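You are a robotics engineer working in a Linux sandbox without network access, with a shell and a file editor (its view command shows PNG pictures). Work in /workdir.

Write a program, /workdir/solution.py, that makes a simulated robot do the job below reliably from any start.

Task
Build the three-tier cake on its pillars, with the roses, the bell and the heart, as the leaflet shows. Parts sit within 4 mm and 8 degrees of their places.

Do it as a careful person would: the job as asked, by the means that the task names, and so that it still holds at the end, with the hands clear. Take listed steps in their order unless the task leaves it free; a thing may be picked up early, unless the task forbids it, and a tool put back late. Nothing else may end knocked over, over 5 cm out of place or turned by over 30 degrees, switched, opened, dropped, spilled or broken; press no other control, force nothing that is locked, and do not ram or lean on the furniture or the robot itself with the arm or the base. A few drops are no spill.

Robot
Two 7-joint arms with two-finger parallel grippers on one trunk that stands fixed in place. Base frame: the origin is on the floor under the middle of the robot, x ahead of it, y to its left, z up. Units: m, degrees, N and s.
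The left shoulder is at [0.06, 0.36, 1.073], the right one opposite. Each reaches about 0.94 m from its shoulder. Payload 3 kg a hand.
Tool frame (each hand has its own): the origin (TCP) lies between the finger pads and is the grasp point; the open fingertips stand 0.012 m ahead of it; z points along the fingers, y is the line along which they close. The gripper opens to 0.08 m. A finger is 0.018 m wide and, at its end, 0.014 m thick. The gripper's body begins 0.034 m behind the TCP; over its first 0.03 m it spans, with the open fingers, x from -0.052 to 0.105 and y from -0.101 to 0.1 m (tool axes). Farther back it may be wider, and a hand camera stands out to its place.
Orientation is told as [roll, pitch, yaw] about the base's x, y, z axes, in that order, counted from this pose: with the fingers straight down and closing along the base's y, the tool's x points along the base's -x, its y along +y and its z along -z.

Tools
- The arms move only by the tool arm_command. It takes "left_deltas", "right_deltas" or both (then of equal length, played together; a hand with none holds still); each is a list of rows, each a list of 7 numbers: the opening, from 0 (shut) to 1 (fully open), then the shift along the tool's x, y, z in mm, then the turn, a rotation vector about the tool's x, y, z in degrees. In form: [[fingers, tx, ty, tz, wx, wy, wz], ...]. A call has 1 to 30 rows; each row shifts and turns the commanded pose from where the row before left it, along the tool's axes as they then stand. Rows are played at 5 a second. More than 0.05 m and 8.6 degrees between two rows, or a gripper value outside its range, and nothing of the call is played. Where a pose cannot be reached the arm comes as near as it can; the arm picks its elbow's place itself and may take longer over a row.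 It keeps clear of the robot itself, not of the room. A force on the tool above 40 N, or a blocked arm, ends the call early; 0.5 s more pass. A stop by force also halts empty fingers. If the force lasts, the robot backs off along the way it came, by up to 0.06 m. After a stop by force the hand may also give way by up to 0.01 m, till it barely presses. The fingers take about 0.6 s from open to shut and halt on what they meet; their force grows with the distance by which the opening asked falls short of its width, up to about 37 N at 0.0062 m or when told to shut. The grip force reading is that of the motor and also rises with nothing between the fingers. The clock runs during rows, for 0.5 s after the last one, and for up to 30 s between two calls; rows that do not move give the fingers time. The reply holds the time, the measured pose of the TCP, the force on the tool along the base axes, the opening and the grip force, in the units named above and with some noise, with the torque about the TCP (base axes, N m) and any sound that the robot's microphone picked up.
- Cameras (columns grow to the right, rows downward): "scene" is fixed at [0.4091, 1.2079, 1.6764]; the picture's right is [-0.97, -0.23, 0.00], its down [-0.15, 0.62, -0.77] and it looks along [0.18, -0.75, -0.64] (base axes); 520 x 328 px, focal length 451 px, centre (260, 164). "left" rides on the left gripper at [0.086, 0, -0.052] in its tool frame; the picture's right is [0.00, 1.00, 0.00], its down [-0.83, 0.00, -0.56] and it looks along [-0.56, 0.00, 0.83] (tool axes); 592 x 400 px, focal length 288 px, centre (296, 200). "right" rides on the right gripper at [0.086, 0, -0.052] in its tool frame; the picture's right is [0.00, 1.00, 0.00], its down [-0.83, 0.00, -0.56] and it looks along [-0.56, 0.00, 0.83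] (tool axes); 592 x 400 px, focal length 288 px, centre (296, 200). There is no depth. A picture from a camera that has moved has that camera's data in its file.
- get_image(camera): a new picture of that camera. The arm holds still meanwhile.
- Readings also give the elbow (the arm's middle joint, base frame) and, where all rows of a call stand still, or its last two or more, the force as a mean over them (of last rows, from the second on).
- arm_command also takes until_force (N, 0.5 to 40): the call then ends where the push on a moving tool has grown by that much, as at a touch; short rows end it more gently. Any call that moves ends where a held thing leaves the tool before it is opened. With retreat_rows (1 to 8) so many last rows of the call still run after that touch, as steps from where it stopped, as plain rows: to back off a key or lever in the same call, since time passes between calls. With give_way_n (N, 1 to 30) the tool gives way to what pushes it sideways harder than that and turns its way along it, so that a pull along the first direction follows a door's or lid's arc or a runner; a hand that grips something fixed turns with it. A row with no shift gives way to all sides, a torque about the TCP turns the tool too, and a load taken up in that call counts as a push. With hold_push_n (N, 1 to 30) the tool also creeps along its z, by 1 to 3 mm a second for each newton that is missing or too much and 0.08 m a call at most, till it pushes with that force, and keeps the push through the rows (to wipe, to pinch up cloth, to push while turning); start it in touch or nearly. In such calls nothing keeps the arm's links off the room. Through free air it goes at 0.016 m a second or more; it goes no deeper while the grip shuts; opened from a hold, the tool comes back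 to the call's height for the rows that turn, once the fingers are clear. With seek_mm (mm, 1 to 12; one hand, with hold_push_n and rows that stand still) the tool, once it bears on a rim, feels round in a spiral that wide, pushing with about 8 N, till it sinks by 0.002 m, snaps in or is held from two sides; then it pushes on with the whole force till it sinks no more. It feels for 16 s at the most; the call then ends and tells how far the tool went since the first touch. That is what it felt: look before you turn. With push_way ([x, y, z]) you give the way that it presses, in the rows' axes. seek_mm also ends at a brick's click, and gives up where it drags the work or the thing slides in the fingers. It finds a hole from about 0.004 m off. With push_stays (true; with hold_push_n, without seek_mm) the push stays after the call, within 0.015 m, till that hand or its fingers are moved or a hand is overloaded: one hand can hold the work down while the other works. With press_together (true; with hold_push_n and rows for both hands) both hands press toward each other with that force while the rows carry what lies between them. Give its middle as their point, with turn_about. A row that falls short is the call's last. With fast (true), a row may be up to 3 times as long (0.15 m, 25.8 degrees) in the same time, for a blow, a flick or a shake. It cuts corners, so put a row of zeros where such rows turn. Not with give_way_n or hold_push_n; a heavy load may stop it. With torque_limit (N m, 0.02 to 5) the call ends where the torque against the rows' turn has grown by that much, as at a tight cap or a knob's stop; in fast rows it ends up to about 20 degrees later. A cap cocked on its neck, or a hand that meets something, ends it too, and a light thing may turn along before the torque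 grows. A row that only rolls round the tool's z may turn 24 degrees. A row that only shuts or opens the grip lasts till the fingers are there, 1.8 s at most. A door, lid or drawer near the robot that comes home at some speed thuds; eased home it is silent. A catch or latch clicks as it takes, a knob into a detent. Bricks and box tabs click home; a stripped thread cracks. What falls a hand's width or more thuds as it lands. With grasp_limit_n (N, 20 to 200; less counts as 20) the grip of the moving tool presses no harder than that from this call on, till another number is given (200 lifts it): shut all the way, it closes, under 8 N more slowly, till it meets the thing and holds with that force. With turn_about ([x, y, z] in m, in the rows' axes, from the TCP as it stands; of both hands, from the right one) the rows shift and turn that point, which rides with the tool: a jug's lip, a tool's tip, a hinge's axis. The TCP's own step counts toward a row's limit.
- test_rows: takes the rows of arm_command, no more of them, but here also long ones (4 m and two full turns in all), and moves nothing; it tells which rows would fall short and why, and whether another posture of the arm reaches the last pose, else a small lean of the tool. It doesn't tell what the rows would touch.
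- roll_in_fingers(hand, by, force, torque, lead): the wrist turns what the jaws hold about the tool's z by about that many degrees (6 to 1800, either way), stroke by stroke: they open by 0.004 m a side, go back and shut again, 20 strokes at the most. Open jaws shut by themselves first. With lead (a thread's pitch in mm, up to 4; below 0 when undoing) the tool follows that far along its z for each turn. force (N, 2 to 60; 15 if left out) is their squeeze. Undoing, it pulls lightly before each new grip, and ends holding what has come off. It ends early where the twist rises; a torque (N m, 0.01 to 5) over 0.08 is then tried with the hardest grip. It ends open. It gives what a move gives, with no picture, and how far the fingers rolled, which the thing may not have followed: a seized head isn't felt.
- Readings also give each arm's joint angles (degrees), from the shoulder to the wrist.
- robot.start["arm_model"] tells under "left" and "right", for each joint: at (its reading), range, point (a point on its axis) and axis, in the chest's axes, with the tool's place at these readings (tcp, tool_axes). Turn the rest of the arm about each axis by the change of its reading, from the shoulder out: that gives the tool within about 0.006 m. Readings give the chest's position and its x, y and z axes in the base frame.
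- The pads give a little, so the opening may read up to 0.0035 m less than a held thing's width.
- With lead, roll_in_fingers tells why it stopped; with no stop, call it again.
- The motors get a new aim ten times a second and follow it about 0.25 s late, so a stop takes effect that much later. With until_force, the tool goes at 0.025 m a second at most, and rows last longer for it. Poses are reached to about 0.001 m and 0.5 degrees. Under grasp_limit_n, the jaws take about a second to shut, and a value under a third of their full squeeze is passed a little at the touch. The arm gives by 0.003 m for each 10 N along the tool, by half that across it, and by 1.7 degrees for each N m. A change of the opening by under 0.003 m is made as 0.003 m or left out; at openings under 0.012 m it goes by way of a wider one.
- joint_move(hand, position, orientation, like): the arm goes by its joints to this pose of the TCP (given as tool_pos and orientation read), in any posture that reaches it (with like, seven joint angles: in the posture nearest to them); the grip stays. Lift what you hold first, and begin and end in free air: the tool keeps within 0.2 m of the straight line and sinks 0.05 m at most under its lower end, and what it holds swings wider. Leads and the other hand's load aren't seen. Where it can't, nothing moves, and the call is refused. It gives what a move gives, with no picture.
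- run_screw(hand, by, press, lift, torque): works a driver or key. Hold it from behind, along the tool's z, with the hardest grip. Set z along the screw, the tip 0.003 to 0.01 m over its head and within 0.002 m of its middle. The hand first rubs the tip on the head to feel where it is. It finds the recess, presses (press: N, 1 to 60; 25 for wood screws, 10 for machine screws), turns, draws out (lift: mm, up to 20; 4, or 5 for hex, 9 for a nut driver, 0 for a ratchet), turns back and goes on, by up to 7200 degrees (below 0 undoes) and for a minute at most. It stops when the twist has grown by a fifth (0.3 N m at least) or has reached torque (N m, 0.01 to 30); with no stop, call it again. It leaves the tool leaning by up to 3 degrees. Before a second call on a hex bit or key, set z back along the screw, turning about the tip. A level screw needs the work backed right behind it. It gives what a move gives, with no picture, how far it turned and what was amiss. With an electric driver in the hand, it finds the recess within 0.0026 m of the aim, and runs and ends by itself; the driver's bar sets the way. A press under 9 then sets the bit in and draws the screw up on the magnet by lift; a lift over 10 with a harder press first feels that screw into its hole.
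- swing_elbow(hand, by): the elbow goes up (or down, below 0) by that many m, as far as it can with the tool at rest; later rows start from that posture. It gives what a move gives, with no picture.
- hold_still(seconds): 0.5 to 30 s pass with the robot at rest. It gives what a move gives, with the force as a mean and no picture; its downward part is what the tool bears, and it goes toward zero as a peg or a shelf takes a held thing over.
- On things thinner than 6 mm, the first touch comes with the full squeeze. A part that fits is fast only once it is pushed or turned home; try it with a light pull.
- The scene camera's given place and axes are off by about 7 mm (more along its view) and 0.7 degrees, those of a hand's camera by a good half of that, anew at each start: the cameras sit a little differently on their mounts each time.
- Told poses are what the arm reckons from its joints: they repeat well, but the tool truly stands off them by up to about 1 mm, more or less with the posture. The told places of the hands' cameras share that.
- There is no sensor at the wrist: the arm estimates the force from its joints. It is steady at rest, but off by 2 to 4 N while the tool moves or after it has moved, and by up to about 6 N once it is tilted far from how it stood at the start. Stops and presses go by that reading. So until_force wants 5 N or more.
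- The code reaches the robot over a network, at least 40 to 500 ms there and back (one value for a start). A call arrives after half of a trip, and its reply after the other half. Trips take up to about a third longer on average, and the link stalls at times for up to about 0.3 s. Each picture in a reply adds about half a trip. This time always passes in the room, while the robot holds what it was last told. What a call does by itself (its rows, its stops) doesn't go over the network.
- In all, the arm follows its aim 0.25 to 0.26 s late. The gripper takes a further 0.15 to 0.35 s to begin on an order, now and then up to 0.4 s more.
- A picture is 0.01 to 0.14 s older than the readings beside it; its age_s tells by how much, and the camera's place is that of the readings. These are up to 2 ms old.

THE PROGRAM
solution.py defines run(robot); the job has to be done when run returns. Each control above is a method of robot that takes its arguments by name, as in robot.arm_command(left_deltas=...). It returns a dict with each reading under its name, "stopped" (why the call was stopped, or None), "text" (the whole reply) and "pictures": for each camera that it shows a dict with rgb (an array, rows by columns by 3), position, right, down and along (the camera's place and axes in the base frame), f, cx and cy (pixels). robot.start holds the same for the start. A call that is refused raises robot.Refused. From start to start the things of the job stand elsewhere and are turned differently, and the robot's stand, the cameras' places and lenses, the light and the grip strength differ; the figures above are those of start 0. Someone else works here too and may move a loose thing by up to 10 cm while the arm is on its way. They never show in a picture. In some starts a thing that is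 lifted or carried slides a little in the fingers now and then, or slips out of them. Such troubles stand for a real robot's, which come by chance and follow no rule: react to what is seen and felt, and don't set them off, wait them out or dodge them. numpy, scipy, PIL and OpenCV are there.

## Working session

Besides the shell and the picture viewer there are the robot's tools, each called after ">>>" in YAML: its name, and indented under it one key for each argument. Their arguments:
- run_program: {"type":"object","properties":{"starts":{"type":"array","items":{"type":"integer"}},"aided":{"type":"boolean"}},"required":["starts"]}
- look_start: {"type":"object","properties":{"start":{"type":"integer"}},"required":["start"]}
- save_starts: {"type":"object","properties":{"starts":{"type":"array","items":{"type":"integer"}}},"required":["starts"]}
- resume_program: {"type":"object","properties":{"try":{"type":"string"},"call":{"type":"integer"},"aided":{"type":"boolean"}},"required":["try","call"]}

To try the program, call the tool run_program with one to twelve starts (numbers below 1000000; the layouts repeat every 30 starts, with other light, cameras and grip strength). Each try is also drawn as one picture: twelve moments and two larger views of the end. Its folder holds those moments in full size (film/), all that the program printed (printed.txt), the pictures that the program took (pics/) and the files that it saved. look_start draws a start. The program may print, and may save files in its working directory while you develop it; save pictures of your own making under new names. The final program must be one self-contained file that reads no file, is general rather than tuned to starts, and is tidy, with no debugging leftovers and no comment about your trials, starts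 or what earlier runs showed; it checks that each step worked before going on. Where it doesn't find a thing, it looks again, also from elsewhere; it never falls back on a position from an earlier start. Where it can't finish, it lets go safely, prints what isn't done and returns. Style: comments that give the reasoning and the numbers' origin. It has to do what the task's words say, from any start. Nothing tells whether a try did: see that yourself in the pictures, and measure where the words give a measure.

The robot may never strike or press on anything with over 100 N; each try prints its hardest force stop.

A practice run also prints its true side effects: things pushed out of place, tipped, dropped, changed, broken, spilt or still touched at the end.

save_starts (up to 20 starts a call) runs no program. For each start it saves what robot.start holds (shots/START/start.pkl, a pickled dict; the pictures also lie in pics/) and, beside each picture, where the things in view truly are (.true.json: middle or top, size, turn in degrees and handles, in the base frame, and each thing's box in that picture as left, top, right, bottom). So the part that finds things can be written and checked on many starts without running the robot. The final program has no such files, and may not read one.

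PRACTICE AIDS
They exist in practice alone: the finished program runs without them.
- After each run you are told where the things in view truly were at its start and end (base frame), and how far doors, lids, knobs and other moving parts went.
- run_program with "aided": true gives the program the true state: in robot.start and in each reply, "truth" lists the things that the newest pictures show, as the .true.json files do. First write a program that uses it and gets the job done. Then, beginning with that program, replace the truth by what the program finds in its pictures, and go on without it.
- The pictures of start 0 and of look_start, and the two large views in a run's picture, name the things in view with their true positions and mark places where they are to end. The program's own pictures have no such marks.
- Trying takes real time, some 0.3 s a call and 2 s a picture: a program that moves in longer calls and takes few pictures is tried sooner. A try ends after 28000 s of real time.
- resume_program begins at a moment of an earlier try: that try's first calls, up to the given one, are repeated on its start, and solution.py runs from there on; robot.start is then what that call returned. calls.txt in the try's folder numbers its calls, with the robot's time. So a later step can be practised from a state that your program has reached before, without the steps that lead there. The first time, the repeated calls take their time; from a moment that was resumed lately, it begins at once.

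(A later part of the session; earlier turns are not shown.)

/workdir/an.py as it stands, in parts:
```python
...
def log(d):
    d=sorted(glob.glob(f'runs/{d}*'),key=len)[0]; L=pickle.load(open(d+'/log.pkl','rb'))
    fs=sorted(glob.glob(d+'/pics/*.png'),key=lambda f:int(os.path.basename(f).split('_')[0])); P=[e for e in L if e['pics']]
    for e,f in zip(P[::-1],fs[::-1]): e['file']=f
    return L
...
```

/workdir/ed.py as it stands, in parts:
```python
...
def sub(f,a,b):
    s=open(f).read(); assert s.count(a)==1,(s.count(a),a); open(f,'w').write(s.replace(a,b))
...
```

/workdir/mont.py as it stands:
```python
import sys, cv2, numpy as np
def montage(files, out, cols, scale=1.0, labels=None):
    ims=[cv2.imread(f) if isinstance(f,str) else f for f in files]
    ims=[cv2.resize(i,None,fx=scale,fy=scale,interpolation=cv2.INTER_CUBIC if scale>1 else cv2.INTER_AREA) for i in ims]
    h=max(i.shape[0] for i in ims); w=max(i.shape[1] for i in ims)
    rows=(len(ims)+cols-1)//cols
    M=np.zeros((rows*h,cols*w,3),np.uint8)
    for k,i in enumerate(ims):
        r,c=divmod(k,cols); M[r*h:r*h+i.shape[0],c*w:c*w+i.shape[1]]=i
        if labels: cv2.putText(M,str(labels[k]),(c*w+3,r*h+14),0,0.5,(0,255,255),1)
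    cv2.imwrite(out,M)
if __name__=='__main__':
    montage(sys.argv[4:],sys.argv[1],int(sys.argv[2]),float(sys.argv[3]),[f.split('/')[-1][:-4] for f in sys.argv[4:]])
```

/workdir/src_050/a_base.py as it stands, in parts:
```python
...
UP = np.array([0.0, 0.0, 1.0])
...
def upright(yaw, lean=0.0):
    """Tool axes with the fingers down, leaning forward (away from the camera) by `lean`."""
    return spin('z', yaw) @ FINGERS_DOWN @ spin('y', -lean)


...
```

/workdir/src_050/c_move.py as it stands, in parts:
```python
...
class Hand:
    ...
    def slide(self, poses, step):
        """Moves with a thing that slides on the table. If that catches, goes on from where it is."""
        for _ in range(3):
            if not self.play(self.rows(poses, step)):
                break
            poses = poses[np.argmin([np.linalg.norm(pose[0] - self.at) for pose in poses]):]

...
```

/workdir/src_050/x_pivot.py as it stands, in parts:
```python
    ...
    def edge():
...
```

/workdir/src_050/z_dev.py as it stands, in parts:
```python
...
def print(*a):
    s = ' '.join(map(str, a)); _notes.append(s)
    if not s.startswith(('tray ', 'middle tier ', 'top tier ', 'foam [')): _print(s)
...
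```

```bash
cd /workdir && cat src/d_job.py
```

```text
# ---------------------------------------------------------------- the job

class Job:
    def __init__(self, robot):
        self.robot = robot
        self.left, self.right = Hand(robot, 'left'), Hand(robot, 'right')
        self.mount = np.zeros(7)
        self.table = 0.74        # a usual height to begin the search with; survey() measures it
        self.edge = None
        self.cake = None         # the top of the highest tier that is in its place
        self.holes = BOTTOM_HOLES
        self.off_axis = np.zeros(3)    # of the middle tier, against the bottom one
        self.foam = self.foam_home = None
        self.twists = {}         # of the roses by which the foam was drawn, against the foam
        self.tray = self.tray_home = None
        self.waiting = [(part, slot) for part in PARTS for slot in part.slots]    # in the foam
        self.built = []          # round things on the cake: (place on it, height of the top, radius)
        self.hole_radius = 0.003    # of the top tier's hole
        self.hanging = 0.012     # how far the fingers, or the part in them, reach below the TCP

    # ---- looking ----

    def look(self):
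        return View(self.robot.get_image(camera='left')['pictures']['left'], self.mount)

    def way_over(self, point, axes):
        """Poses that take the left hand there over everything on the table."""
        left = self.left
        tallest = self.cake.at[2] + LONG_PILLAR.top - LONG_PILLAR.depth if self.cake else 0
        height = max(tallest + 0.02 + self.hanging, point[2]) if flat(point - left.at) > 0.01 else point[2]
        poses = [(at_height(left.at, height), left.axes)] if left.at[2] < height - 0.005 else []
        yaws = yaw_of(left.axes), yaw_of(axes)
        if np.ptp(yaws) > 150:    # the short way round might lead past the wrist's stop
            poses.append((at_height((left.at + point) / 2, height), upright(np.mean(yaws))))
        if point[2] < height:
            poses.append((at_height(point, height), axes))
        return poses + [(point, axes)]

    def park(self):
        """Takes the left hand into free air, and its arm back into its first posture."""
        left, pose = self.left, (LEFT_PARK, upright(0))
        # A stretched arm can't rise all the way; from where it gets to, it goes straight home.
        for way in (self.way_over(*pose), [pose]):
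            left.play(left.rows(way, 0.04))
            if left.at[2] > LEFT_PARK[2] - 0.05:
                left.swing(pose, left.first_posture)
                return
        raise Trouble('the left hand did not get into free air')

    def travel(self, point, axes):
        """The arm picks its own posture and may drift to a joint's stop; then it starts afresh."""
        try:
            self.left.move(*self.way_over(point, axes))
        except Slipped:
            raise
        except Trouble:
            self.park()
            self.left.move(*self.way_over(point, axes))

    def locate(self, name, near, offset, find):
        """Finds a thing from `offset` in its own frame; failing that, from higher up and aside."""
        detours = [(-0.06, 0, 0.1), (-0.08, 0.15, 0.14), (-0.08, -0.15, 0.14), (-0.16, 0, 0.14)]
        detour = None
        for _ in range(9):
            point = near(*offset) + (detour or 0.0)
            self.travel(within_reach(at_height(point, min(point[2], 1.15))), upright(wrapped(near.yaw, 180)))
            place = find(self.look(), near)
            if place is None:
                if not detours:
                    break
                detour = detours.pop(0)
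            elif detour is None and flat(place.at - near.at) < 0.03:
                return place
            else:
                near, detour = place, None
        raise Trouble(f'the {name} was not found')

    def locate_tier(self, name, near, pattern, doubt=0.0):
        def find(view, near):
            match = match_tier(view, pattern, near, 0.3, 5, doubt=doubt)
            return match and match.place
        return self.locate(name, near, (0, 0, 0.12), find)

    def check_cake(self):
        """Finds the cake again. Roses tell its place less exactly than the bare holes did before."""
        def find(view, near):
            match = match_tier(view, self.holes, near, 0.3, 4, roses=True)
            return match and match.place
        if self.holes is TOP_HOLES:
            cake = self.locate_top(self.cake)
        else:
            cake = self.locate('cake', self.cake, (-0.025, 0, 0.16), find)
        if flat(cake.at - self.cake.at) > 0.002 or abs(cake.yaw - self.cake.yaw) > 2:
            self.cake = cake

    def locate_foam(self):
        def find(view, near):
            match = match_foam(view, near, 0.3)
            return match and match.place
        self.foam = self.locate('foam', self.foam, (-0.06, 0, 0.15), find)

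    def locate_tray(self):
        self.tray = self.locate('tray', self.tray, (-0.1, 0, 0.27),
                                lambda view, near: find_tray(view, near, 0.11, 30))

    def survey(self):
        """Finds the bottom tier, and uses its holes to learn how the left camera really sits."""
        self.right.move((RIGHT_PARK, upright(0)))
        doubt = 0.024    # in height: the table's and, until it is calibrated, the camera's
        guess = Place(at_height(self.left.at + [0.1, 0, 0], self.table + BOTTOM_HEIGHT), 0)
        self.cake = self.locate_tier('bottom tier', guess, BOTTOM_HOLES, doubt)
        for _ in range(3):
            sightings = []
            # Turns about two different axes tell the camera's shift from its tilt.
            for yaw, lean, distance in ((0, -8, 0.1), (70, 0, 0.11), (50, 28, 0.1), (0, 30, 0.15),
                                        (-50, 28, 0.1), (-80, 0, 0.11), (0, 0, 0.17)):
                axes = upright(yaw, lean)
                self.left.move((self.cake.at - distance * axes[:, 2], axes))
                view = self.look()
                match = match_tier(view, BOTTOM_HOLES, self.cake, 0.2, 5, doubt=doubt)
                if match:
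                    sightings.append((view, match))
            if len(sightings) >= 5:
                mount, cake, error = calibrate(sightings, self.cake)
                if error < 1.5:
                    break
            self.cake = self.locate_tier('bottom tier', self.cake, BOTTOM_HOLES, doubt)
        else:
            raise Trouble('the camera could not be calibrated')
        self.mount, self.cake, self.table = mount, cake, cake.at[2] - BOTTOM_HEIGHT

        for ahead in (0.2, 0.3, 0.4):
            spot = at_height(cake.at - [ahead + 0.05, 0, 0], self.table)
            self.travel(spot + [0.03, 0, 0.2], upright(0, -30))
            self.edge = find_table_edge(self.look(), spot)
            if self.edge:
                break
        else:
            raise Trouble("the table's edge was not found")

        self.built = [((0, 0), self.table + BOARD_HEIGHT, BOARD_RADIUS), ((0, 0), cake.at[2], BOTTOM_RADIUS)]
        # The foam and the tray are looked for on either side of the cake.
        self.tray = Place(at_height(cake.at + [0, 0.32, 0], self.table + TRAY_RIM), 0)
        self.foam = Place(at_height(cake.at - [0, 0.3, 0], self.table + FOAM_HEIGHT), 0)
        self.locate_foam()
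        self.foam_home = self.foam

    # ---- the foam ----

    def draw_foam_near(self):
        """Draws the foam by a front rose until the left hand reaches all that stands in it."""
        left = self.left
        for _ in range(3):
            start = self.foam
            if reach(start(*LONG_PILLAR.slots[-1])) < LEANING_REACH:
                return
            slot, shift = plan_foam_drag(start, self.cake.at, self.edge)
            held = self.grasp(LARGE_ROSE, slot, 0, lean_for(start(*slot)))
            if held:
                left.slide([(left.at + shift, left.axes)], 0.008)
                self.foam = Place(start.at + shift, start.yaw)
            self.let_go(LARGE_ROSE)
            self.locate_foam()
            if held:
                self.twists[slot] = self.twists.get(slot, 0) + start.yaw - self.foam.yaw
        raise Trouble('the foam could not be drawn near enough')

    def put_foam_back(self):
        """Pushes the foam home with both open fingers, which hold its turn."""
        left, home = self.left, self.foam_home
        left.opening = FULL_OPENING
        self.park()
        for tries_left in (4, 3, 2, 1, 0):
            self.locate_foam()
            start = self.foam
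            if flat(start.at - home.at) < 0.043 and abs(start.yaw - home.yaw) < 20:
                return
            if not tries_left:
                raise Trouble('the foam is not back in its place')
            way = plan_foam_push(start, home)
            # The line of the push should pass between the fingers and through the foam's middle.
            ahead, aside, _ = start.local(way[-1].at)
            behind = (-FOAM_HALF[0] - 0.009, np.clip(-FOAM_HALF[0] * aside / ahead, -0.04, 0.04), -0.001)
            self.travel(start(*behind) - 0.012 * heading(start.yaw) + 0.03 * UP, upright(start.yaw))
            if left.feel((left.at - 0.03 * UP, left.axes), 0.005):
                left.slide([(place(*behind), upright(place.yaw)) for place in way], 0.005)
                left.shift(-0.01 * heading(way[-1].yaw))
                self.foam = way[-1]

    # ---- the small parts ----

    def grasp(self, part, slot, turn, lean):
        """Grips the part in the foam, unless that has been moved; says whether the fingers hold it."""
        left = self.left
        point, axes = self.foam(*slot, part.grip - FOAM_DEPTH), upright(self.foam.yaw + turn, lean)
        left.opening = part.width + 0.018
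        height = self.foam.at[2] + LONG_PILLAR.top - FOAM_DEPTH + 0.035
        left.move((at_height(left.at, height), axes), (at_height(point, height), axes))
        marks = foam_marks(self.look(), self.foam(*slot), 0.12)
        return not have_moved(marks, self.foam.points(SLOTS)) and self.shut_on(part, point, axes)

    def shut_on(self, part, point, axes):
        """Comes down on a part that stands and shuts the fingers; says whether they hold it."""
        left = self.left
        left.move((point + UP * (part.top - part.grip + 0.02), axes))
        if not left.feel((point, axes), 0.005):
            return False
        if not left.is_at((point, axes), 0.0008):
            left.move((point, axes))
        left.pinch(part.width)
        return self.holds(part)

    def holds(self, part):
        return abs(self.left.width - part.width) < 0.004

    def let_go(self, part):
        """Opens just enough to clear the part, but not its neighbours, and rises off it."""
        self.left.grip(part.width + 0.008)
        self.hanging = 0.012
        self.left.shift(UP * (part.top - part.grip + 0.03), step=0.015)

    def take(self, part, slot, turn, lean):
        """Lifts the part out of the foam. Returns where its tip is in the tool's frame."""
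        left, misses = self.left, 0
        for _ in range(8):
            self.locate_foam()
            if self.grasp(part, slot, turn, lean):
                self.hanging = part.grip + 0.015
                left.play(left.rows([(left.at + UP * (FOAM_DEPTH + HOVER), left.axes)], 0.008))
                # However the part leans, its tip has risen straight out of the hole. Measuring that
                # hole as the one in the cake will be measured cancels the camera's errors.
                view = self.look()
                holes = find_holes(view, self.foam(*slot), 0.01)
                tip = at_height(holes[0] if len(holes) else self.foam(*slot), left.at[2] - part.grip)
                off = find_tip(view, tip, part.hole, 0.002)
                slid = -off[2]
                if self.holds(part) and slid < 0.004:
                    return left.axes.T @ (tip + off - left.at)
                print(f'The {part.name} has slipped at the lift and is taken again.')
                if self.holds(part):    # by its very top: it goes back for a new grip
                    left.feel((left.at - UP * (HOVER + FOAM_DEPTH - slid - 0.003), left.axes), 0.002, 5)
            else:
                misses += 1
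            self.let_go(part)
            if misses == 3:
                raise Slipped(f'the {part.name} is not in its slot')
        raise Trouble(f'the {part.name} could not be taken')

    def enter(self, part, mouth, axes):
        """Feels the tip into a hole, at whose mouth it is with the hand at `mouth`; says if it is in.

        At 5 mm a second the late stop adds 4 N at most. The second push is for a tip that has only
        glanced off the rim. A stem that leans in the fingers would bind further down, so the last
        part of the way is left to its weight; the fingertips stay 3 mm over the icing.
        """
        left = self.left
        left.settle((mouth + 0.006 * UP, axes))
        deep = (mouth - UP * min(0.018, part.grip - 0.015), axes)
        for _ in range(2):
            if not left.play(left.rows([deep], 0.001), until_force=5):
                break
        return left.at[2] < mouth[2] - 0.012

    def stands_in(self, part, mouth, depth):
        """A rose that is in its hole shows its head over it; any other part hides the hole."""
        for _ in range(2):
            view = self.look()
            if part in (LARGE_ROSE, SMALL_ROSE):
                if any(flat(rose[:3] - mouth) < 0.006 for rose in find_roses(view, mouth - UP * depth, 0.03)):
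                    return True
            elif not len(find_holes(view, mouth, 0.008)):
                return True
            self.left.shift([-0.02, 0, 0.04])
        return False

    def insert(self, part, tip, hole, turn, lean, in_foam=False):
        """Stands the held part, whose tip is at `tip` in the tool's frame, in a hole of the cake or the foam."""
        left = self.left
        # The pointed tips find a hole from 1.5 mm off. One camera can't tell a tip that is further
        # ahead from one that is higher, so after a miss the hole is felt for in that direction first.
        nudges = [(0, 0), (0, 0), (1, 0), (-1, 0), (2, 0), (-2, 0), (0, 1), (0, -1), (3, 0), (-3, 0)]
        # The pads keep a tip from going sideways; it is far aside only in a part that was regripped.
        pattern, depth, aside, find_again = (SLOTS, FOAM_DEPTH, 0.006, self.locate_foam) if in_foam else \
            (self.holes, part.depth, 0.0012, self.check_cake)
        for nudge in nudges:
            bed = self.foam if in_foam else self.cake
            axes = upright(bed.yaw + turn, lean)
            self.travel(bed(*hole, HOVER) - axes @ tip, axes)
            view = self.look()
            if left.is_empty():
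                raise Slipped(f'the {part.name} has slipped out')
            holes = find_holes(view, bed(*hole), 0.014)
            if not len(holes) or have_moved(find_holes(view, bed.at, pattern[:, 0].max() + 0.01), bed.points(pattern)):
                find_again()
                continue
            off = find_tip(view, left.at + left.axes @ tip, part.hole, aside)
< truncated lines 297-508 >
... tip, slot, turn, lean, in_foam=True)
                    return
                around = self.lay_down(part, pick, *held)
            elif pick and (fallen.score > PLAIN or not any(flat(old.at - around) < 0.02 for old in missed)):
                missed.append(pick)
            else:
                ruled_out.append(Block(Place(around, 0), 0, 0.01))
        raise Trouble(f'the {part.name} could not be fetched')

    # ---- the tray ----

    def move_tray(self, goal, hand_turn, beside_middle=False, slack=0.015):
        """Pinches the tray's front wall and slides it to `goal`, keeping clear of the cake."""
        def pinch(tray, lift=0.0):
            # While the middle tier is there, the wall is free only near its right end, and the
            # hand leans to lift its camera over the cake. Fingertips are 6 mm down the wall.
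            axes = upright(tray.yaw + hand_turn, -25 * beside_middle)
            return tray(0.0013 - TRAY_HALF[0], -0.1045 * beside_middle, 0.0065 + lift), axes

        def on_the_way(share):
            # A tray that is turned lags in the pinch, so it gets more room in the middle of its way.
            # There its front is also raised a little, lest the hand press it onto the table.
            middle = np.sin(np.pi * share)
            room = 0.01 + 0.0005 * abs(goal.yaw - self.tray.yaw) * middle
            return pinch(clear_of_cake(self.tray.towards(goal, share), self.cake.at, room), 0.0015 * middle)

        left = self.left
        for _ in range(4):
            left.opening = 0.026
            self.travel(*pinch(self.tray, 0.025))
            if left.feel(pinch(self.tray), 0.005):
                left.grip(0, grasp_limit_n=200)
                if 0.001 < left.width < 0.006:
                    left.slide([on_the_way(share) for share in np.linspace(0, 1, 17)[1:]], 0.012)
                    self.tray = goal
                left.grip(0.026)
            left.shift(0.03 * UP)
            self.locate_tray()
            if flat(self.tray.at - goal.at) < slack and abs(self.tray.yaw - goal.yaw) < 330 * slack:
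                return
        raise Trouble('the tray could not be moved')

    def bring_tray(self, yaw, hand_turn, beside_middle=False):
        """Brings the tray as near to the right arm as the table's edge and the cake allow."""
        self.locate_tray()
        self.tray_home = self.tray_home or self.tray
        spot = Place([self.edge + OVERHANG_MARGIN, self.cake.at[1], self.tray.at[2]], yaw)
        self.move_tray(clear_of_cake(spot, self.cake.at), hand_turn, beside_middle)

    def put_tray_back(self):
        """Turns the tray back first, away from the cake, and then pushes it straight home."""
        home = Place(self.tray_home.at + [0, 0.01, 0], self.tray_home.yaw)
        self.park()
        self.locate_tray()
        self.move_tray(Place([self.tray.at[0], *home.at[1:]], home.yaw), 90, slack=0.03)
        self.move_tray(home, 90, slack=0.025)

    # ---- the upper tiers ----

    def sight_top_hole(self, feet):
        """The camera's place and the top tier's one hole, as it appears at the expected height."""
        view = self.look()
        holes = find_holes(view, feet(z=TOP.height), 0.025)
        if len(holes) != 1:
            raise Trouble(f'the {TOP.name} is not where it should be')
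        return view.at, holes[0]

    def sight_tier(self, tier, feet):
        """The middle of the top of a tier whose feet are expected at `feet`, and the place of its feet.

        The top tier's hole gives its distance by its size, but neither its turn nor its tilt.
        """
        if tier is TOP:
            camera, hole = self.sight_top_hole(feet)
            top = camera + (hole[:3] - camera) * self.hole_radius / hole[4]
            return top, Place(hole[:3] - tier.height * UP, feet.yaw)
        view = self.look()
        match = match_tier(view, MIDDLE_HOLES, feet.raised(tier.height), 0.08, 2)
        if not match:
            raise Trouble(f'the {tier.name} is not where it should be')
        top, axis = tier_in_space(view, match)
        return top.at, Place(top.at - tier.height * axis, top.yaw)

    def locate_on_tray(self, tier):
        near = Place(at_height(self.tray(*tier.on_tray), self.table + RISER + tier.height), self.tray.yaw)
        if tier is MIDDLE:
            top = self.locate_tier(tier.name, near, MIDDLE_HOLES)
        else:
            top = self.locate_top(near)
        return Place(top(z=-tier.height), top.yaw)

    def locate_top(self, near):
        def find(view, near):
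            holes = find_holes(view, near.at, 0.04)
            return Place(holes[0, :3], near.yaw) if len(holes) == 1 else None
        return self.locate(TOP.name, near, (0.02, 0, 0.07), find)

    def take_up(self, cradle, feet):
        """Slides the fingers under the tier and lifts it off its riser. Returns where it stood."""
        tier, inside = cradle.tier, np.array(cradle.tier.inside)
        cradle.go(0.03, at=feet(z=-0.002))
        cradle.go(0.02, back=0.025)
        for tries_left in (2, 1, 0):
            _, seen = self.sight_tier(tier, feet)
            feet = Place(at_height(seen.at, feet.at[2]), seen.yaw)
            cradle.go(0.006, at=feet(z=-0.002), yaw=feet.yaw, back=0)
            cradle.go(0.002, inside=inside)
            _, before = self.sight_tier(tier, feet)
            cradle.go(0.003, at=feet(z=0.009))
            _, after = self.sight_tier(tier, cradle.feet())
            lean = after.at - before.at
            if flat(lean) < 0.0014 or tier is MIDDLE or not tries_left:
                break
            # The top tier has little rim to spare. It leans toward a finger that is not in far enough.
            cradle.go(0.003, at=feet(z=-0.002))
            cradle.go(0.003, inside=(-0.001, -0.001))
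            inside[np.argmin([lean @ heading(feet.yaw + turn) for turn in cradle.turns])] += 0.0012
        # Clear of the riser, the fingers go in fully.
        cradle.go(0.006, at=feet(z=0.02), pitch=cradle.low_pitch())
        cradle.go(0.002, inside=(Cradle.SNUG, Cradle.SNUG))
        cradle.go(0.012, at=feet(z=0.07), pitch=(tier.carrying, tier.carrying))
        if self.sight_tier(tier, cradle.feet())[0][2] < feet.at[2] + tier.height + 0.035:
            raise Trouble(f'the {tier.name} was not lifted')
        if tier is TOP:    # its height is known now, which tells how large its hole looks in this light
            self.hole_radius = self.sight_top_hole(cradle.feet())[1][4]
        return feet

    def set_down(self, cradle, seat):
        """Lowers the tier's sockets onto the pegs and draws the fingers out from under it."""
        tier, hover = cradle.tier, PEG + 0.003
        # The right fingers are over roses and stay above them. The left ones, between roses, go on
        # down, so the tier drops onto the pegs on their side first.
        over_roses = cradle.depth() - tier.room + 0.0003
        for x, y, yaw in ((0, 0, 0), (0, 0, 2.5), (0, 0, -2.5), (0.002, 0, 0), (-0.002, 0, 0),
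                          (0, 0.002, 0), (0, -0.002, 0), (0, 0, 5), (0, 0, -5)):
            cradle.go(0.004, at=at_height(cradle.hold.at, seat.at[2] + hover), rise=(0, 0))
            for _ in range(3):
                _, seen = self.sight_tier(tier, cradle.feet())
                off, turn = at_height(seat(x, y) - seen.at, 0), seat.yaw + yaw - seen.yaw
                if flat(off) < 0.0006 and abs(turn) < 0.7:
                    break
                cradle.go(0.002, at=cradle.hold.at + off, yaw=cradle.hold.yaw + turn)
            cradle.go(0.0015, rise=(over_roses - hover, over_roses - hover))
            cradle.go(0.0015, rise=(-0.0005 - hover, over_roses - hover))
            cradle.go(0.002, inside=(-0.003, -0.01))
            top, _ = self.sight_tier(tier, seat)
            if top[2] < seat.at[2] + tier.height + PEG / 2 and flat(top - seat.at) < 0.005:
                return
            cradle.go(0.002, rise=(-0.002 - hover, over_roses - 0.001 - hover))
            cradle.go(0.002, inside=(Cradle.SNUG, Cradle.SNUG))
        raise Trouble(f'the {tier.name} did not go onto its pillars')

    def centre(self, cradle, seat):
        """On their way out the right fingers drag the tier to the end of its 2 mm of play. Their
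        ends push its plate back to the middle, while the left camera watches from above."""
        tier, way = cradle.tier, heading(cradle.hold.yaw + cradle.turns[1])
        ahead, _, up = spin('y', tier.carrying) @ ([0.012, 0, 0] - Cradle.CORNER[::-1])
        cradle.go(0.006, back=0.025)
        cradle.go(0.02, at=seat.at, rise=(0.09, PLATE - up), inside=(-0.02, -ahead - 0.007), back=0)
        depth = -0.001
        for _ in range(4):
            _, feet = self.sight_tier(tier, seat)
            short = (seat.at - feet.at) @ way
            if short < 0.0007:
                break
            if cradle.hold.inside[1] > -ahead - 0.006:
                depth = min(depth + short, 0.002)
            cradle.go(0.0015, inside=(-0.02, depth - ahead))
        cradle.go(0.006, inside=(-0.02, -ahead - 0.015))

    def abandon(self, cradle, feet):
        """Stands a tier that still lies on the fingers back on its riser, and draws them out."""
        tier = cradle.tier
        if min(cradle.hold.inside) > 0:
            if cradle.hold.at[2] > feet.at[2] + 0.02:
                cradle.go(0.004, at=cradle.hold.at + 0.03 * UP, rise=(0, 0))
                cradle.go(0.012, at=at_height(feet.at, cradle.hold.at[2]), yaw=feet.yaw)
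                cradle.go(0.012, at=feet(z=0.02), pitch=cradle.low_pitch())
                cradle.go(0.002, inside=tier.inside)
            cradle.go(0.003, at=feet(z=-0.002), pitch=tier.pitch)
        cradle.go(0.006, back=0.04)

    def withdraw(self):
        """Takes both hands away from a tier, the right one first, back along its fingers."""
        left, right = self.left, self.right
        right.shift(-0.13 * right.axes[:, 2])
        right.play(right.rows([(right.at + 0.06 * UP, right.axes)], 0.04))    # as far as the left arm lets it
        right.swing((RIGHT_READY, upright(0)), right.first_posture)
        right.move((RIGHT_PARK, upright(0)))
        over = at_height(left.at, max(left.at[2] + 0.04, self.cake.at[2] + 0.05))
        left.move((over, left.axes), (over - [0.05, 0, 0], upright(60)))
        self.park()

    def reach_for(self, tier, turns, postures):
        """Brings both hands over the tier on the tray. Returns them and the place of its feet."""
        feet = self.locate_on_tray(tier)
        cradle = Cradle((self.left, self.right), tier, turns,
                        Hold(feet(z=0.08), feet.yaw, tier.pitch, (-0.001, -0.001), (0, 0), 0.08))
        self.left.opening = self.right.opening = FULL_OPENING
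        self.travel(at_height(cradle.aims[0][0], 1.0), upright(feet.yaw + turns[0] + 180))
        self.left.swing(cradle.aims[0], postures[0])
        self.right.move((RIGHT_READY, upright(0)))
        self.right.swing(cradle.aims[1], postures[1])
        return cradle, feet

    def is_still_there(self, tier, feet):
        try:
            return flat(self.sight_tier(tier, feet)[1].at - feet.at) < 0.015
        except Trouble:
            return False

    def set_tier(self, tier, tray_yaw, hand_turn, turns, postures):
        for _ in range(3):
            self.bring_tray(tray_yaw, hand_turn, beside_middle=tier is MIDDLE)
            self.check_cake()
            cradle, feet = self.reach_for(tier, turns, postures)
            if self.is_still_there(tier, feet):
                break
            self.withdraw()
        else:
            raise Trouble(f'the {tier.name} does not stay where it is')
        seat = self.cake.raised(tier.storey)
        try:
            feet = self.take_up(cradle, feet)
            high = seat(z=PEG + 0.03)
            cradle.go(0.012, at=at_height(cradle.hold.at, high[2]))
            cradle.go(0.012, at=high, yaw=seat.yaw)
            self.set_down(cradle, seat)
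        except Trouble:
            self.abandon(cradle, feet)
            self.withdraw()
            raise
        self.cake = seat.raised(tier.height)
        self.built += [((0, 0), seat.at[2] + FEET + PLATE, tier.plate), ((0, 0), self.cake.at[2], tier.plate - LEDGE)]
        # The two storeys' play should not add up, so the top tier makes up for half the middle one's.
        self.centre(cradle, Place(seat.at - self.off_axis / 2, seat.yaw))
        self.withdraw()

    def set_middle_tier(self):
        self.set_tier(MIDDLE, 35, 90, (-98, 42), ([-41, 30, 9, 134, 72, 48, 22], [29, 80, 40, 66, -60, 9, -180]))
        seat, self.holes = self.cake, MIDDLE_HOLES
        self.cake = self.locate_tier(MIDDLE.name, seat, self.holes)
        if flat(self.cake.at - seat.at) < 0.004:    # any more, and the whole cake has been moved
            self.off_axis = at_height(self.cake.at - seat.at, 0)

    def set_top_tier(self):
        turn = min(65, 66 - self.cake.yaw)
        self.set_tier(TOP, 15 - turn, -90, (turn - 150, turn),
                      ([-12, 49, -5, 94, 40, 80, 25], [55, 76, -2, 51, -72, 18, -91]))
        self.holes = TOP_HOLES
        self.cake = self.locate_top(self.cake)

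    # ---- the whole ----

    def give_up(self):
        """Lowers what the left hand still holds onto the bare table, lets it go and clears the table."""
        left = self.left
        if left.opening == 0:
            if not left.is_empty() and self.hanging > 0.012:
                self.travel(self.bare_spot() + UP * (self.hanging + 0.01), upright(0))
                left.feel((self.bare_spot() + 0.016 * UP, left.axes), 0.002, 5)
            left.grip(left.width + 0.012)
        self.hanging = 0.012
        self.park()

    def steps(self):
        return [
            ('finding the bottom tier', self.survey),
            ('drawing the foam nearer', self.draw_foam_near),
            ('the bell', lambda: self.set_part(BELL, BELL.slots[0], (0, 0))),
            ('the large roses', lambda: self.set_roses(LARGE_ROSE)),
            ('the long pillars', self.set_long_pillars),
            ('the middle tier', self.set_middle_tier),
            ('the small roses', lambda: self.set_roses(SMALL_ROSE)),
            ('the short pillars', self.set_short_pillars),
            ('the top tier', self.set_top_tier),
            ('the heart', lambda: self.set_part(HEART, HEART.slots[0], (0, 0), -90)),
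            ('putting the tray back', self.put_tray_back),
            ('putting the foam back', self.put_foam_back),
            ('taking the hand away', self.park),
        ]


def run(robot):
    job = Job(robot)
    steps = job.steps()
    try:
        while steps:
            steps[0][1]()
            steps.pop(0)
        print('The cake is built.')
    except Exception as trouble:    # whatever it was, the hands have to end safe
        print(f'Stopped: {trouble}. Not done: ' + ', '.join(name for name, _ in steps))
        with suppress(Trouble, robot.Refused):
            job.give_up()
```

```bash
cd /workdir && cat t64.py; cat an.py | head -60; cat build.py; ls runs | tail -15
```

```text
from an import *
import sys,core; sys.modules['solution']=core
for s in (84,90):
    L=log(f'050_start{s}'); print('home',L[-1]['state']['foam_home'][0].round(3),round(L[-1]['state']['foam_home'][1]),'cake',L[-1]['state']['cake'][0].round(3))
    for e in L:
        if 'put_foam_back' in e['stack'] and e['call']=='arm_command' and 'locate' not in e['stack'] and 'park' not in e['stack']:
            print(e['n'],e['stack'][0],len(e['kw']['left_deltas']),e['left_tool_pos'],np.round(e['left_orientation']),np.round(e['left_joint angles']),np.round(e['left_force']),e['state']['foam'][0][:2].round(3),round(e['state']['foam'][1]),(e['stopped'] or '')[11:200])
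import pickle,glob,os,cv2,numpy as np
from core import *
from mont import montage
np.set_printoptions(precision=4,suppress=True,linewidth=170)
def log(d):
    d=sorted(glob.glob(f'runs/{d}*'),key=len)[0]; L=pickle.load(open(d+'/log.pkl','rb'))
    fs=sorted(glob.glob(d+'/pics/*.png'),key=lambda f:int(os.path.basename(f).split('_')[0])); P=[e for e in L if e['pics']]
    for e,f in zip(P[::-1],fs[::-1]): e['file']=f
    return L
def view(e):
    c=list(e['pics'])[0]; return View(dict(e['pics'][c],rgb=cv2.imread(e['file'])[...,::-1].copy()),e['state']['mount'])
def pics(L,*keys): return [e for e in L if e['pics'] and all(k in e['stack'] for k in keys)]
def show(es,out='v/a.png',cols=4,sc=0.7,crop=None):
    ims=[cv2.imread(e['file'])[::-1,::-1].copy() for e in es]
    if crop: ims=[i[crop[0]:crop[1],crop[2]:crop[3]].copy() for i in ims]
    montage(ims,out,cols,sc,[str(e['n']) for e in es])
def truth(e,name): return [t for t in e.get('truth',[]) if name in t['name']]
def pose(e,h): return np.array(e[h+'_tool_pos']),Rotation.from_euler('xyz',e[h+'_orientation'],degrees=True).as_matrix()@FINGERS_DOWN
def cradle_report(d,name):
    L=log(d)
    for e,f in zip(L,L[1:]):
        if 'cradle' in e and 'cradle' in f and e['stack'][0]=='go' and e['loc']['tier'].startswith(name) and truth(e,name+' cake'):
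            t=truth(e,name+' cake')[0]; aims=f['cradle'][3]; o=''
            for h,a in zip(('left','right'),aims):
                p,R=pose(e,h); o+=f" {h[0]} {((p-a[0])*1000).round(1)} {np.degrees(Rotation.from_matrix(a[1].T@R).magnitude()):.1f} F{np.round(e[h+'_force']).astype(int)}"
            tier=MIDDLE if name=='middle' else TOP; rim=np.sqrt(tier.plate**2-tier.opening**2/4); a=aims[0]; z=a[1][:,2]*[1,1,0]; z/=np.linalg.norm(z)
            c=a[0]+a[1]@[0.009,0,0.012-tier.under+f['cradle'][2]]+rim*z+UP*(tier.height/2-FEET)
            print(e['n'],((t['centre']-c)*1000).round().astype(int),t['yaw'],t['tilt'],o,'j6',round(e['right_joint angles'][5]),(e['stopped'] or '')[:30])
TN={'large rose':'large sugar','small rose':'small sugar','bell':'bell','heart':'heart','short pillar':'short pillar','long pillar':'long pillar'}
def held(e):
    p,R,w=e['hand']; part=[q for q in PARTS if q.name==e['loc']['part']][0]
    t=min(truth(e,TN[part.name]),key=lambda t:np.linalg.norm(t['centre']-p),default=None)
    if t is None or np.linalg.norm(t['centre']-p)>0.05: return None
    d=(t['centre']-(p-UP*(part.grip-part.top/2)))*1000; yaw=np.degrees(np.arctan2(-R[0,1],R[1,1]))
    return (spin('z',-yaw)@d).round().astype(int).tolist(),t['tilt']
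"""build.py [final | last=N | resume=DIR:stepindex]"""
import sys,pickle,numpy as np
a=dict(x.split('=') if '=' in x else (x,1) for x in sys.argv[1:])
s=''.join(open(f'src/{n}.py').read() for n in ('a_base','b_see','c_move','d_job'))
open('core.py','w').write(s)
if 'x' in a: s+=open(f"src/x_{a['x']}.py").read()
if 'final' not in a:
    res=None
    if 'resume' in a:
        d,k=a['resume'].split(':'); k=int(k); log=pickle.load(open(f'runs/{d}/log.pkl','rb'))
        names=list(dict.fromkeys(e['state']['step'] for e in log))
        i=[e['state']['step'] for e in log].index(names[k]); res=(k+int(a.get('off',0)),log[i]['state']); print('resume at call',log[i]['n']-1,names[k])
    s+=f"\nfrom numpy import array\n_RESUME={res!r}\n_LAST={a.get('last')}\n"+open('src/z_dev.py').read()
open('solution.py','w').write(s); compile(s,'s','exec')
048_start19
048_start20
049_start16
050_start84
050_start85
050_start86
050_start87
050_start88
050_start89
050_start90
050_start91
050_start92
050_start93
050_start94
050_start95
```

```bash
cd /workdir && python3 t64.py 2>&1 | cut -c1-330; python3 - <<'E'
from an import *
import sys,core; sys.modules['solution']=core
for s in range(84,96):
    L=log(f'050_start{s}')
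    es=[e for e in L if 'put_foam_back' in e['stack'] and e['call']=='arm_command' and 'locate' not in e['stack'] and 'park' not in e['stack'] and e['stack'][0] in('slide','feel')]
    print(s,[(e['stack'][0],np.round(e['left_tool_pos'],3).tolist(),np.round(e['left_force']).astype(int).tolist()) for e in es])
E
```

```text
home [ 0.703 -0.108  0.759] 6 cake [0.742 0.22  0.972]
529 move 14 [0.406, -0.0717, 0.7882] [-0.  0.  8.] [ 34.  31.  16. 125. -18.  26.  71.] [ 1. -0.  0.] [ 0.581 -0.088] 8 
530 feel 7 [0.4066, -0.0719, 0.7579] [-0.  0.  8.] [ 36.  35.  14. 124. -20.  23.  72.] [ 2. -1.  0.] [ 0.581 -0.088] 8 
531 slide 27 [0.498, -0.0787, 0.7576] [0. 0. 5.] [ 30.  43.  15. 108. -20.  32.  63.] [ 2.  1. -2.] [ 0.581 -0.088] 8 row 22 (left hand): the force on the tool passed its limit at 40 N (the readings are from after the stop); the commanded pose is now the measured one
532 slide 9 [0.5306, -0.0873, 0.7589] [0. 0. 6.] [ 29.  46.  15. 101. -19.  35.  61.] [-6.  0.  1.] [ 0.581 -0.088] 8 
533 move 1 [0.523, -0.0869, 0.7575] [ 0. -0.  6.] [ 30.  45.  15. 103. -19.  34.  62.] [ 2.  0. -1.] [ 0.581 -0.088] 8 
home [ 0.721 -0.103  0.761] 1 cake [0.716 0.186 0.974]
511 move 14 [0.4352, -0.0331, 0.7884] [-0.  0.  0.] [ 31.  29.  14. 127. -15.  25.  57.] [1. 1. 0.] [ 0.607 -0.073] 0 
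512 feel 7 [0.435, -0.0337, 0.7588] [-0.  0.  0.] [ 33.  34.  12. 126. -17.  22.  58.] [1. 0. 0.] [ 0.607 -0.073] 0 
513 slide 27 [0.5076, -0.0524, 0.7594] [-0.  0.  0.] [ 30.  40.  12. 112. -16.  30.  53.] [-0. -0.  2.] [ 0.607 -0.073] 0 row 19 (left hand): the force on the tool passed its limit at 40 N (the readings are from after the stop); the commanded pose is now the measured one
514 slide 11 [0.5515, -0.0661, 0.7605] [0. 0. 0.] [ 30.  46.  12. 101. -14.  35.  50.] [-6.  2.  3.] [ 0.607 -0.073] 0 
515 move 1 [0.5434, -0.0651, 0.7598] [0. 0. 0.] [ 30.  45.  12. 103. -15.  34.  51.] [1. 1. 2.] [ 0.607 -0.073] 0 
84 [('feel', [0.407, -0.072, 0.758], [2, -1, 0]), ('slide', [0.498, -0.079, 0.758], [2, 1, -2]), ('slide', [0.531, -0.087, 0.759], [-6, 0, 1])]
85 [('feel', [0.445, 0.0, 0.759], [-1, -1, 0]), ('slide', [0.54, -0.049, 0.76], [-5, 0, 0])]
86 [('feel', [0.408, -0.066, 0.759], [2, -4, 1]), ('slide', [0.522, -0.087, 0.76], [-4, -4, 2]), ('slide', [0.557, -0.095, 0.759], [-3, -3, 1])]
87 [('feel', [0.431, -0.018, 0.76], [0, 2, 0]), ('slide', [0.533, -0.044, 0.76], [-4, 1, 0]), ('slide', [0.563, -0.055, 0.761], [-7, 2, 3])]
88 [('feel', [0.41, -0.059, 0.759], [1, 2, 0]), ('slide', [0.508, -0.075, 0.76], [-6, 3, 2]), ('slide', [0.539, -0.081, 0.759], [-5, 3, 1])]
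89 [('feel', [0.419, -0.039, 0.758], [0, 1, 2]), ('slide', [0.524, -0.065, 0.76], [-6, 0, 2])]
90 [('feel', [0.435, -0.034, 0.759], [1, 0, 0]), ('slide', [0.508, -0.052, 0.759], [0, 0, 2]), ('slide', [0.552, -0.066, 0.76], [-6, 2, 3])]
91 [('feel', [0.402, -0.107, 0.759], [1, 2, 1]), ('slide', [0.51, -0.111, 0.76], [-6, 2, 3]), ('slide', [0.543, -0.118, 0.76], [-5, 1, 3])]
92 [('feel', [0.43, -0.025, 0.759], [1, 0, 1]), ('slide', [0.542, -0.052, 0.76], [-6, 3, 0])]
93 [('feel', [0.444, 0.001, 0.758], [-2, -1, 0]), ('slide', [0.565, -0.04, 0.76], [-8, 0, 2])]
94 [('feel', [0.431, -0.021, 0.759], [0, 0, 2]), ('slide', [0.539, -0.052, 0.76], [-7, 0, 3])]
95 [('feel', [0.411, -0.064, 0.76], [0, 2, 3]), ('slide', [0.529, -0.083, 0.761], [-7, 3, 2]), ('slide', [0.564, -0.094, 0.761], [-5, 4, 1])]
```

```bash
cd /workdir && cat ed.py && python3 - <<'E'
from ed import *
sub(D,"""                left.slide([(place(*behind), upright(place.yaw)) for place in way], 0.005)
""","""                # Rising by 3 mm on the way, the fingers ease the foam's front over the table's edge.
                rises = np.linspace(0, 0.003, len(way))
                left.slide([(place(*behind) + rise * UP, upright(place.yaw)) for place, rise in zip(way, rises)], 0.005)
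""")
E
diff -r src src_050; awk 'length>120' src/d_job.py; python3 build.py resume=050_start84:11; python3 build.py resume=050_start90:11;python3 build.py resume=050_start84:11; grep -i -h "force" runs/050_start84/*.txt | head -5; ls runs/050_start84
```

```text
A,B,C,D,Z=[f'/workdir/src/{n}.py' for n in ('a_base','b_see','c_move','d_job','z_dev')]
def sub(f,a,b):
    s=open(f).read(); assert s.count(a)==1,(s.count(a),a); open(f,'w').write(s.replace(a,b))
def between(f,a,b,new):
    s=open(f).read(); assert s.count(a)==1,(s.count(a),a); i=s.index(a); j=s.index(b,i+1) if b else len(s); open(f,'w').write(s[:i]+new+s[j:])
diff -r src/d_job.py src_050/d_job.py
186,188c186
<                 # Rising by 3 mm on the way, the fingers ease the foam's front over the table's edge.
<                 rises = np.linspace(0, 0.003, len(way))
<                 left.slide([(place(*behind) + rise * UP, upright(place.yaw)) for place, rise in zip(way, rises)], 0.005)
---
>                 left.slide([(place(*behind), upright(place.yaw)) for place in way], 0.005)
resume at call 524 putting the foam back
resume at call 506 putting the foam back
resume at call 524 putting the foam back
  531 ['put_foam_back', 'g']  stopped in row 22 (left hand): the force on the tool passed its limit  [ 2.  1. -2.]
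  531 ['put_foam_back', 'g']  stopped in row 22 (left hand): the force on the tool passed its limit  [ 2.  1. -2.]
calls.txt
film
film.png
log.pkl
notes.txt
pics
printed.txt
solution.py
```

>>> resume_program:
  try: "050_start84"
  call: 524

```text
start 84: the program ran to its end; ended at 939 s after 12 calls; force stops 0; side effects: none; picture: runs/051_start84/film.png
truly, at the start (base frame, m): bottom cake tier middle [0.743, 0.218, 0.773], turned -91.0 degrees; middle cake tier middle [0.672, 0.57, 0.794], turned -69.0 degrees; top cake tier middle [0.834, 0.525, 0.792], turned -69.0 degrees; large sugar rose middle [0.578, -0.028, 0.766], turned -84.0 degrees; small sugar rose middle [0.635, -0.021, 0.764], turned -84.0 degrees; short pillar middle [0.75, -0.008, 0.78], turned -84.0 degrees; long pillar middle [0.81, -0.002, 0.789], turned -84.0 degrees; large sugar rose middle [0.585, -0.09, 0.766], turned -84.0 degrees; small sugar rose middle [0.642, -0.083, 0.764], turned -84.0 degrees; short pillar middle [0.757, -0.07, 0.78], turned -84.0 degrees; long pillar middle [0.817, -0.063, 0.789], turned -84.0 degrees; large sugar rose middle [0.592, -0.152, 0.766], turned -84.0 degrees; small sugar rose middle [0.649, -0.145, 0.764], turned -84.0 degrees; short pillar middle [0.764, -0.132, 0.78], turned -84.0 degrees; long pillar middle [0.824, -0.125, 0.789], turned -84.0 degrees; large sugar rose middle [0.599, -0.213, 0.766], turned -84.0 degrees
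truly, at the end (base frame, m): bottom cake tier middle [0.743, 0.218, 0.773], turned -91.0 degrees; middle cake tier middle [0.742, 0.219, 0.868], turned -92.0 degrees; top cake tier middle [0.743, 0.22, 0.949], turned -90.0 degrees; large sugar rose middle [0.814, 0.217, 0.806], turned -92.0 degrees; long pillar middle [0.779, 0.253, 0.802], turned -91.0 degrees; large sugar rose middle [0.745, 0.29, 0.806], turned -90.0 degrees; small sugar rose middle [0.743, 0.267, 0.893], turned -92.0 degrees; short pillar middle [0.719, 0.244, 0.895], turned -92.0 degrees; long pillar middle [0.778, 0.181, 0.802], turned -91.0 degrees; large sugar rose middle [0.741, 0.146, 0.806], turned -91.0 degrees; short pillar middle [0.718, 0.196, 0.895], turned -91.0 degrees; long pillar middle [0.707, 0.255, 0.802], turned -92.0 degrees; large sugar rose middle [0.671, 0.219, 0.806], turned -91.0 degrees; small sugar rose middle [0.694, 0.22, 0.893], turned -92.0 degrees; short pillar middle [0.766, 0.242, 0.895], turned -92.0 degrees; long pillar middle [0.705, 0.183, 0.802], turned -91.0 degrees
The cake is built.
calls 12
```

```bash
cd /workdir && python3 build.py resume=050_start90:11; python3 - <<'E'
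from an import *
import sys,core; sys.modules['solution']=core
L=log('051_start84')
for e in L:
    if e['call']=='arm_command': print(e['stack'][0],np.round(e['left_tool_pos'],4).tolist(),np.round(e['left_force']).astype(int).tolist(),e['state']['foam'][0].round(3),round(e['state']['foam'][1]),e['state']['foam_home'][0].round(3))
E
```

```text
resume at call 506 putting the foam back
park [0.4799, 0.3, 1.0999] [1, 1, -1] [ 0.581 -0.088  0.759] 8 [ 0.703 -0.108  0.759]
move [0.5215, -0.0962, 0.908] [2, 0, -1] [ 0.581 -0.088  0.759] 8 [ 0.703 -0.108  0.759]
move [0.4061, -0.0723, 0.7886] [1, 1, 1] [ 0.581 -0.088  0.759] 8 [ 0.703 -0.108  0.759]
feel [0.406, -0.0718, 0.7582] [1, -1, 1] [ 0.581 -0.088  0.759] 8 [ 0.703 -0.108  0.759]
slide [0.5315, -0.0866, 0.7602] [-4, 0, -1] [ 0.581 -0.088  0.759] 8 [ 0.703 -0.108  0.759]
move [0.5238, -0.0864, 0.7596] [1, 0, -2] [ 0.581 -0.088  0.759] 8 [ 0.703 -0.108  0.759]
move [0.6343, -0.1149, 0.9094] [2, -1, -1] [ 0.695 -0.109  0.759] 6 [ 0.703 -0.108  0.759]
park [0.4817, 0.2995, 1.0993] [2, -1, -1] [ 0.691 -0.09   0.759] 6 [ 0.703 -0.108  0.759]
```

>>> resume_program:
  try: "050_start90"
  call: 506

```text
start 90: the program ran to its end; ended at 979 s after 12 calls; force stops 0; side effects: none; picture: runs/052_start90/film.png
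truly, at the start (base frame, m): bottom cake tier middle [0.716, 0.183, 0.773], turned -87.0 degrees; middle cake tier middle [0.647, 0.536, 0.794], turned -89.0 degrees; top cake tier middle [0.783, 0.438, 0.792], turned -89.0 degrees; large sugar rose middle [0.603, -0.013, 0.766], turned -89.0 degrees; small sugar rose middle [0.66, -0.011, 0.764], turned -89.0 degrees; short pillar middle [0.776, -0.008, 0.78], turned -89.0 degrees; long pillar middle [0.836, -0.007, 0.789], turned -89.0 degrees; large sugar rose middle [0.604, -0.075, 0.766], turned -89.0 degrees; small sugar rose middle [0.661, -0.073, 0.764], turned -89.0 degrees; short pillar middle [0.777, -0.07, 0.78], turned -89.0 degrees; long pillar middle [0.837, -0.069, 0.789], turned -89.0 degrees; large sugar rose middle [0.605, -0.137, 0.766], turned -89.0 degrees; small sugar rose middle [0.662, -0.135, 0.764], turned -89.0 degrees; short pillar middle [0.778, -0.132, 0.78], turned -89.0 degrees; long pillar middle [0.838, -0.131, 0.789], turned -89.0 degrees; large sugar rose middle [0.607, -0.199, 0.766], turned -89.0 degrees
truly, at the end (base frame, m): bottom cake tier middle [0.716, 0.183, 0.773], turned -87.0 degrees; middle cake tier middle [0.717, 0.184, 0.868], turned -86.0 degrees; top cake tier middle [0.716, 0.184, 0.949], turned -86.0 degrees; large sugar rose middle [0.712, 0.255, 0.806], turned -88.0 degrees; small sugar rose middle [0.715, 0.231, 0.893], turned -86.0 degrees; long pillar middle [0.755, 0.149, 0.802], turned -86.0 degrees; large sugar rose middle [0.72, 0.112, 0.806], turned -90.0 degrees; large sugar rose middle [0.644, 0.179, 0.806], turned -86.0 degrees; heart topper middle [0.715, 0.184, 0.982], turned -86.0 degrees
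The cake is built.
calls 12
```

```bash
cd /workdir && ls -d runs/04[6-9]* | tr '\n' ' '; echo; for d in runs/049_start16 runs/04*_start16; do echo == $d; tail -n 12 $d/printed.txt | cut -c1-260; cat $d/notes.txt | cut -c1-400 | head -20; done
```

```text
runs/046_start0 runs/046_start1 runs/046_start3 runs/046_start7 runs/047_start10 runs/047_start12 runs/047_start14 runs/047_start16 runs/047_start17 runs/047_start19 runs/048_start10 runs/048_start12 runs/048_start14 runs/048_start16 runs/048_start19 runs/048_start20 runs/049_start16 
== runs/049_start16
It goes back for a new grip: the left hand did not get into free air.
It goes back for a new grip: the left hand did not get into free air.
It goes back for a new grip: the left hand did not get into free air.
It goes back for a new grip: the left hand did not get into free air.
It goes back for a new grip: the left hand did not get into free air.
Stopped: the short pillar could not be set. Not done: the short pillars, the top tier, the heart, putting the tray back, putting the foam back, taking the hand away
calls 335
It goes back for a new grip: the left hand did not get into free air.
It goes back for a new grip: the left hand did not get into free air.
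It goes back for a new grip: the left hand did not get into free air.
It goes back for a new grip: the left hand did not get into free air.
It goes back for a new grip: the left hand did not get into free air.
Stopped: the short pillar could not be set. Not done: the short pillars, the top tier, the heart, putting the tray back, putting the foam back, taking the hand away
== runs/040_start16
The cake is built.
calls 132
The cake is built.
== runs/047_start16
It is looked for: the large rose is not in its slot.
It is looked for: the large rose is not in its slot.
It is looked for: the large rose is not in its slot.
FAILED the large rose could not be set
It is looked for: DROP long pillar.
It is looked for: the long pillar was not taken up.
It is looked for: the long pillar was not taken up.
It is looked for: the long pillar was not taken up.
It is looked for: the long pillar was not taken up.
FAILED the long pillar could not be set
Stopped: pillar missing. Not done: the middle tier, the small roses, the short pillars, the top tier, the heart
calls 659
It is looked for: DROP bell.
   sight 0.15 0.53 [0.575 0.02  0.775] tilt 115
   sight 0.02 0.54 [0.575 0.02  0.773] tilt 116
  pick w0.023/0.026 True [-1.  -0.  -0.1]
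  71 ['pinch', 'regrip'] bell stopped in row 1 (right hand): the held thing left the tool; the comma [ 0. -1. -3.]
FAILED the right hand did not find the stem of the bell
It is looked for: DROP large rose.
   sight 0.15 0.52 [0.683 0.067 0.752] tilt 173
   sight 0.02 0.55 [0.684 0.069 0.749] tilt 169
  pick w0.004/0.005 False [ 0.3  0.1 -0.9]
   sight 0.15 0.42 [0.633 0.188 0.764] tilt 85
   sight 0.02 0.44 [0.637 0.193 0.759] tilt 92
   sight 0.15 0.22 [ 0.479 -0.218  0.769] tilt 141
   sight 0.15 0.34 [0.637 0.158 0.767] tilt 111
   sight 0.02 0.39 [0.64  0.158 0.762] tilt 80
   sight 0.15 0.35 [0.811 0.176 0.828] tilt 50
   sight 0.02 0.32 [0.81  0.169 0.82 ] tilt 54
It is looked for: the large rose is not in its slot.
   sight 0.15 0.29 [ 0.49  -0.202  0.777] tilt 136
   sight 0.15 0.19 [ 0.48  -0.219  0.768] tilt 142
== runs/048_start16
It is looked for: DROP bell.
It is looked for: DROP large rose.
It is looked for: DROP large rose.
It is looked for: DROP long pillar.
FAILED the left hand did not get into free air
Stopped: the left hand did not get into free air. Not done: the long pillars, the middle tier, the small roses, the short pillars, the top tier, the heart
calls 559
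It is looked for: DROP bell.
   sight 0.15 0.51 [0.65  0.084 0.754] tilt 99
   sight 0.02 0.53 [0.651 0.083 0.75 ] tilt 92
  pick w0.0241/0.026 True [-0.9 -0.  -0.4] True
It is looked for: DROP large rose.
   sight 0.15 0.54 [0.82  0.157 0.823] tilt 117
   sight 0.02 0.55 [0.82  0.154 0.822] tilt 117
  pick w0.0299/0.03 False [-0.8 -0.  -0.6] True
   sight 0.15 0.36 [0.576 0.136 0.757] tilt 56
   sight 0.02 0.48 [0.574 0.137 0.758] tilt 60
  pick w0.0292/0.03 True [-1.  -0.   0.2] True
It is looked for: DROP large rose.
   sight 0.15 0.58 [ 0.626 -0.025  0.777] tilt 109
   sight 0.02 0.58 [ 0.626 -0.024  0.778] tilt 108
  pick w0.0/0.005 False [ 0.9 -0.2 -0.3] False
   sight 0.15 0.57 [ 0.623 -0.032  0.78 ] tilt 80
   sight 0.02 0.57 [ 0.623 -0.03   0.779] tilt 78
  pick w0.004/0.005 False [-1.   0.3  0. ] True
   sight 0.15 0.57 [0.566 0.141 0.757] tilt 82
   sight 0.02 0.59 [0.565 0.142 0.757] tilt 83
== runs/049_start16
It goes back for a new grip: the left hand did not get into free air.
It goes back for a new grip: the left hand did not get into free air.
It goes back for a new grip: the left hand did not get into free air.
It goes back for a new grip: the left hand did not get into free air.
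It goes back for a new grip: the left hand did not get into free air.
Stopped: the short pillar could not be set. Not done: the short pillars, the top tier, the heart, putting the tray back, putting the foam back, taking the hand away
calls 335
It goes back for a new grip: the left hand did not get into free air.
It goes back for a new grip: the left hand did not get into free air.
It goes back for a new grip: the left hand did not get into free air.
It goes back for a new grip: the left hand did not get into free air.
It goes back for a new grip: the left hand did not get into free air.
Stopped: the short pillar could not be set. Not done: the short pillars, the top tier, the heart, putting the tray back, putting the foam back, taking the hand away
```

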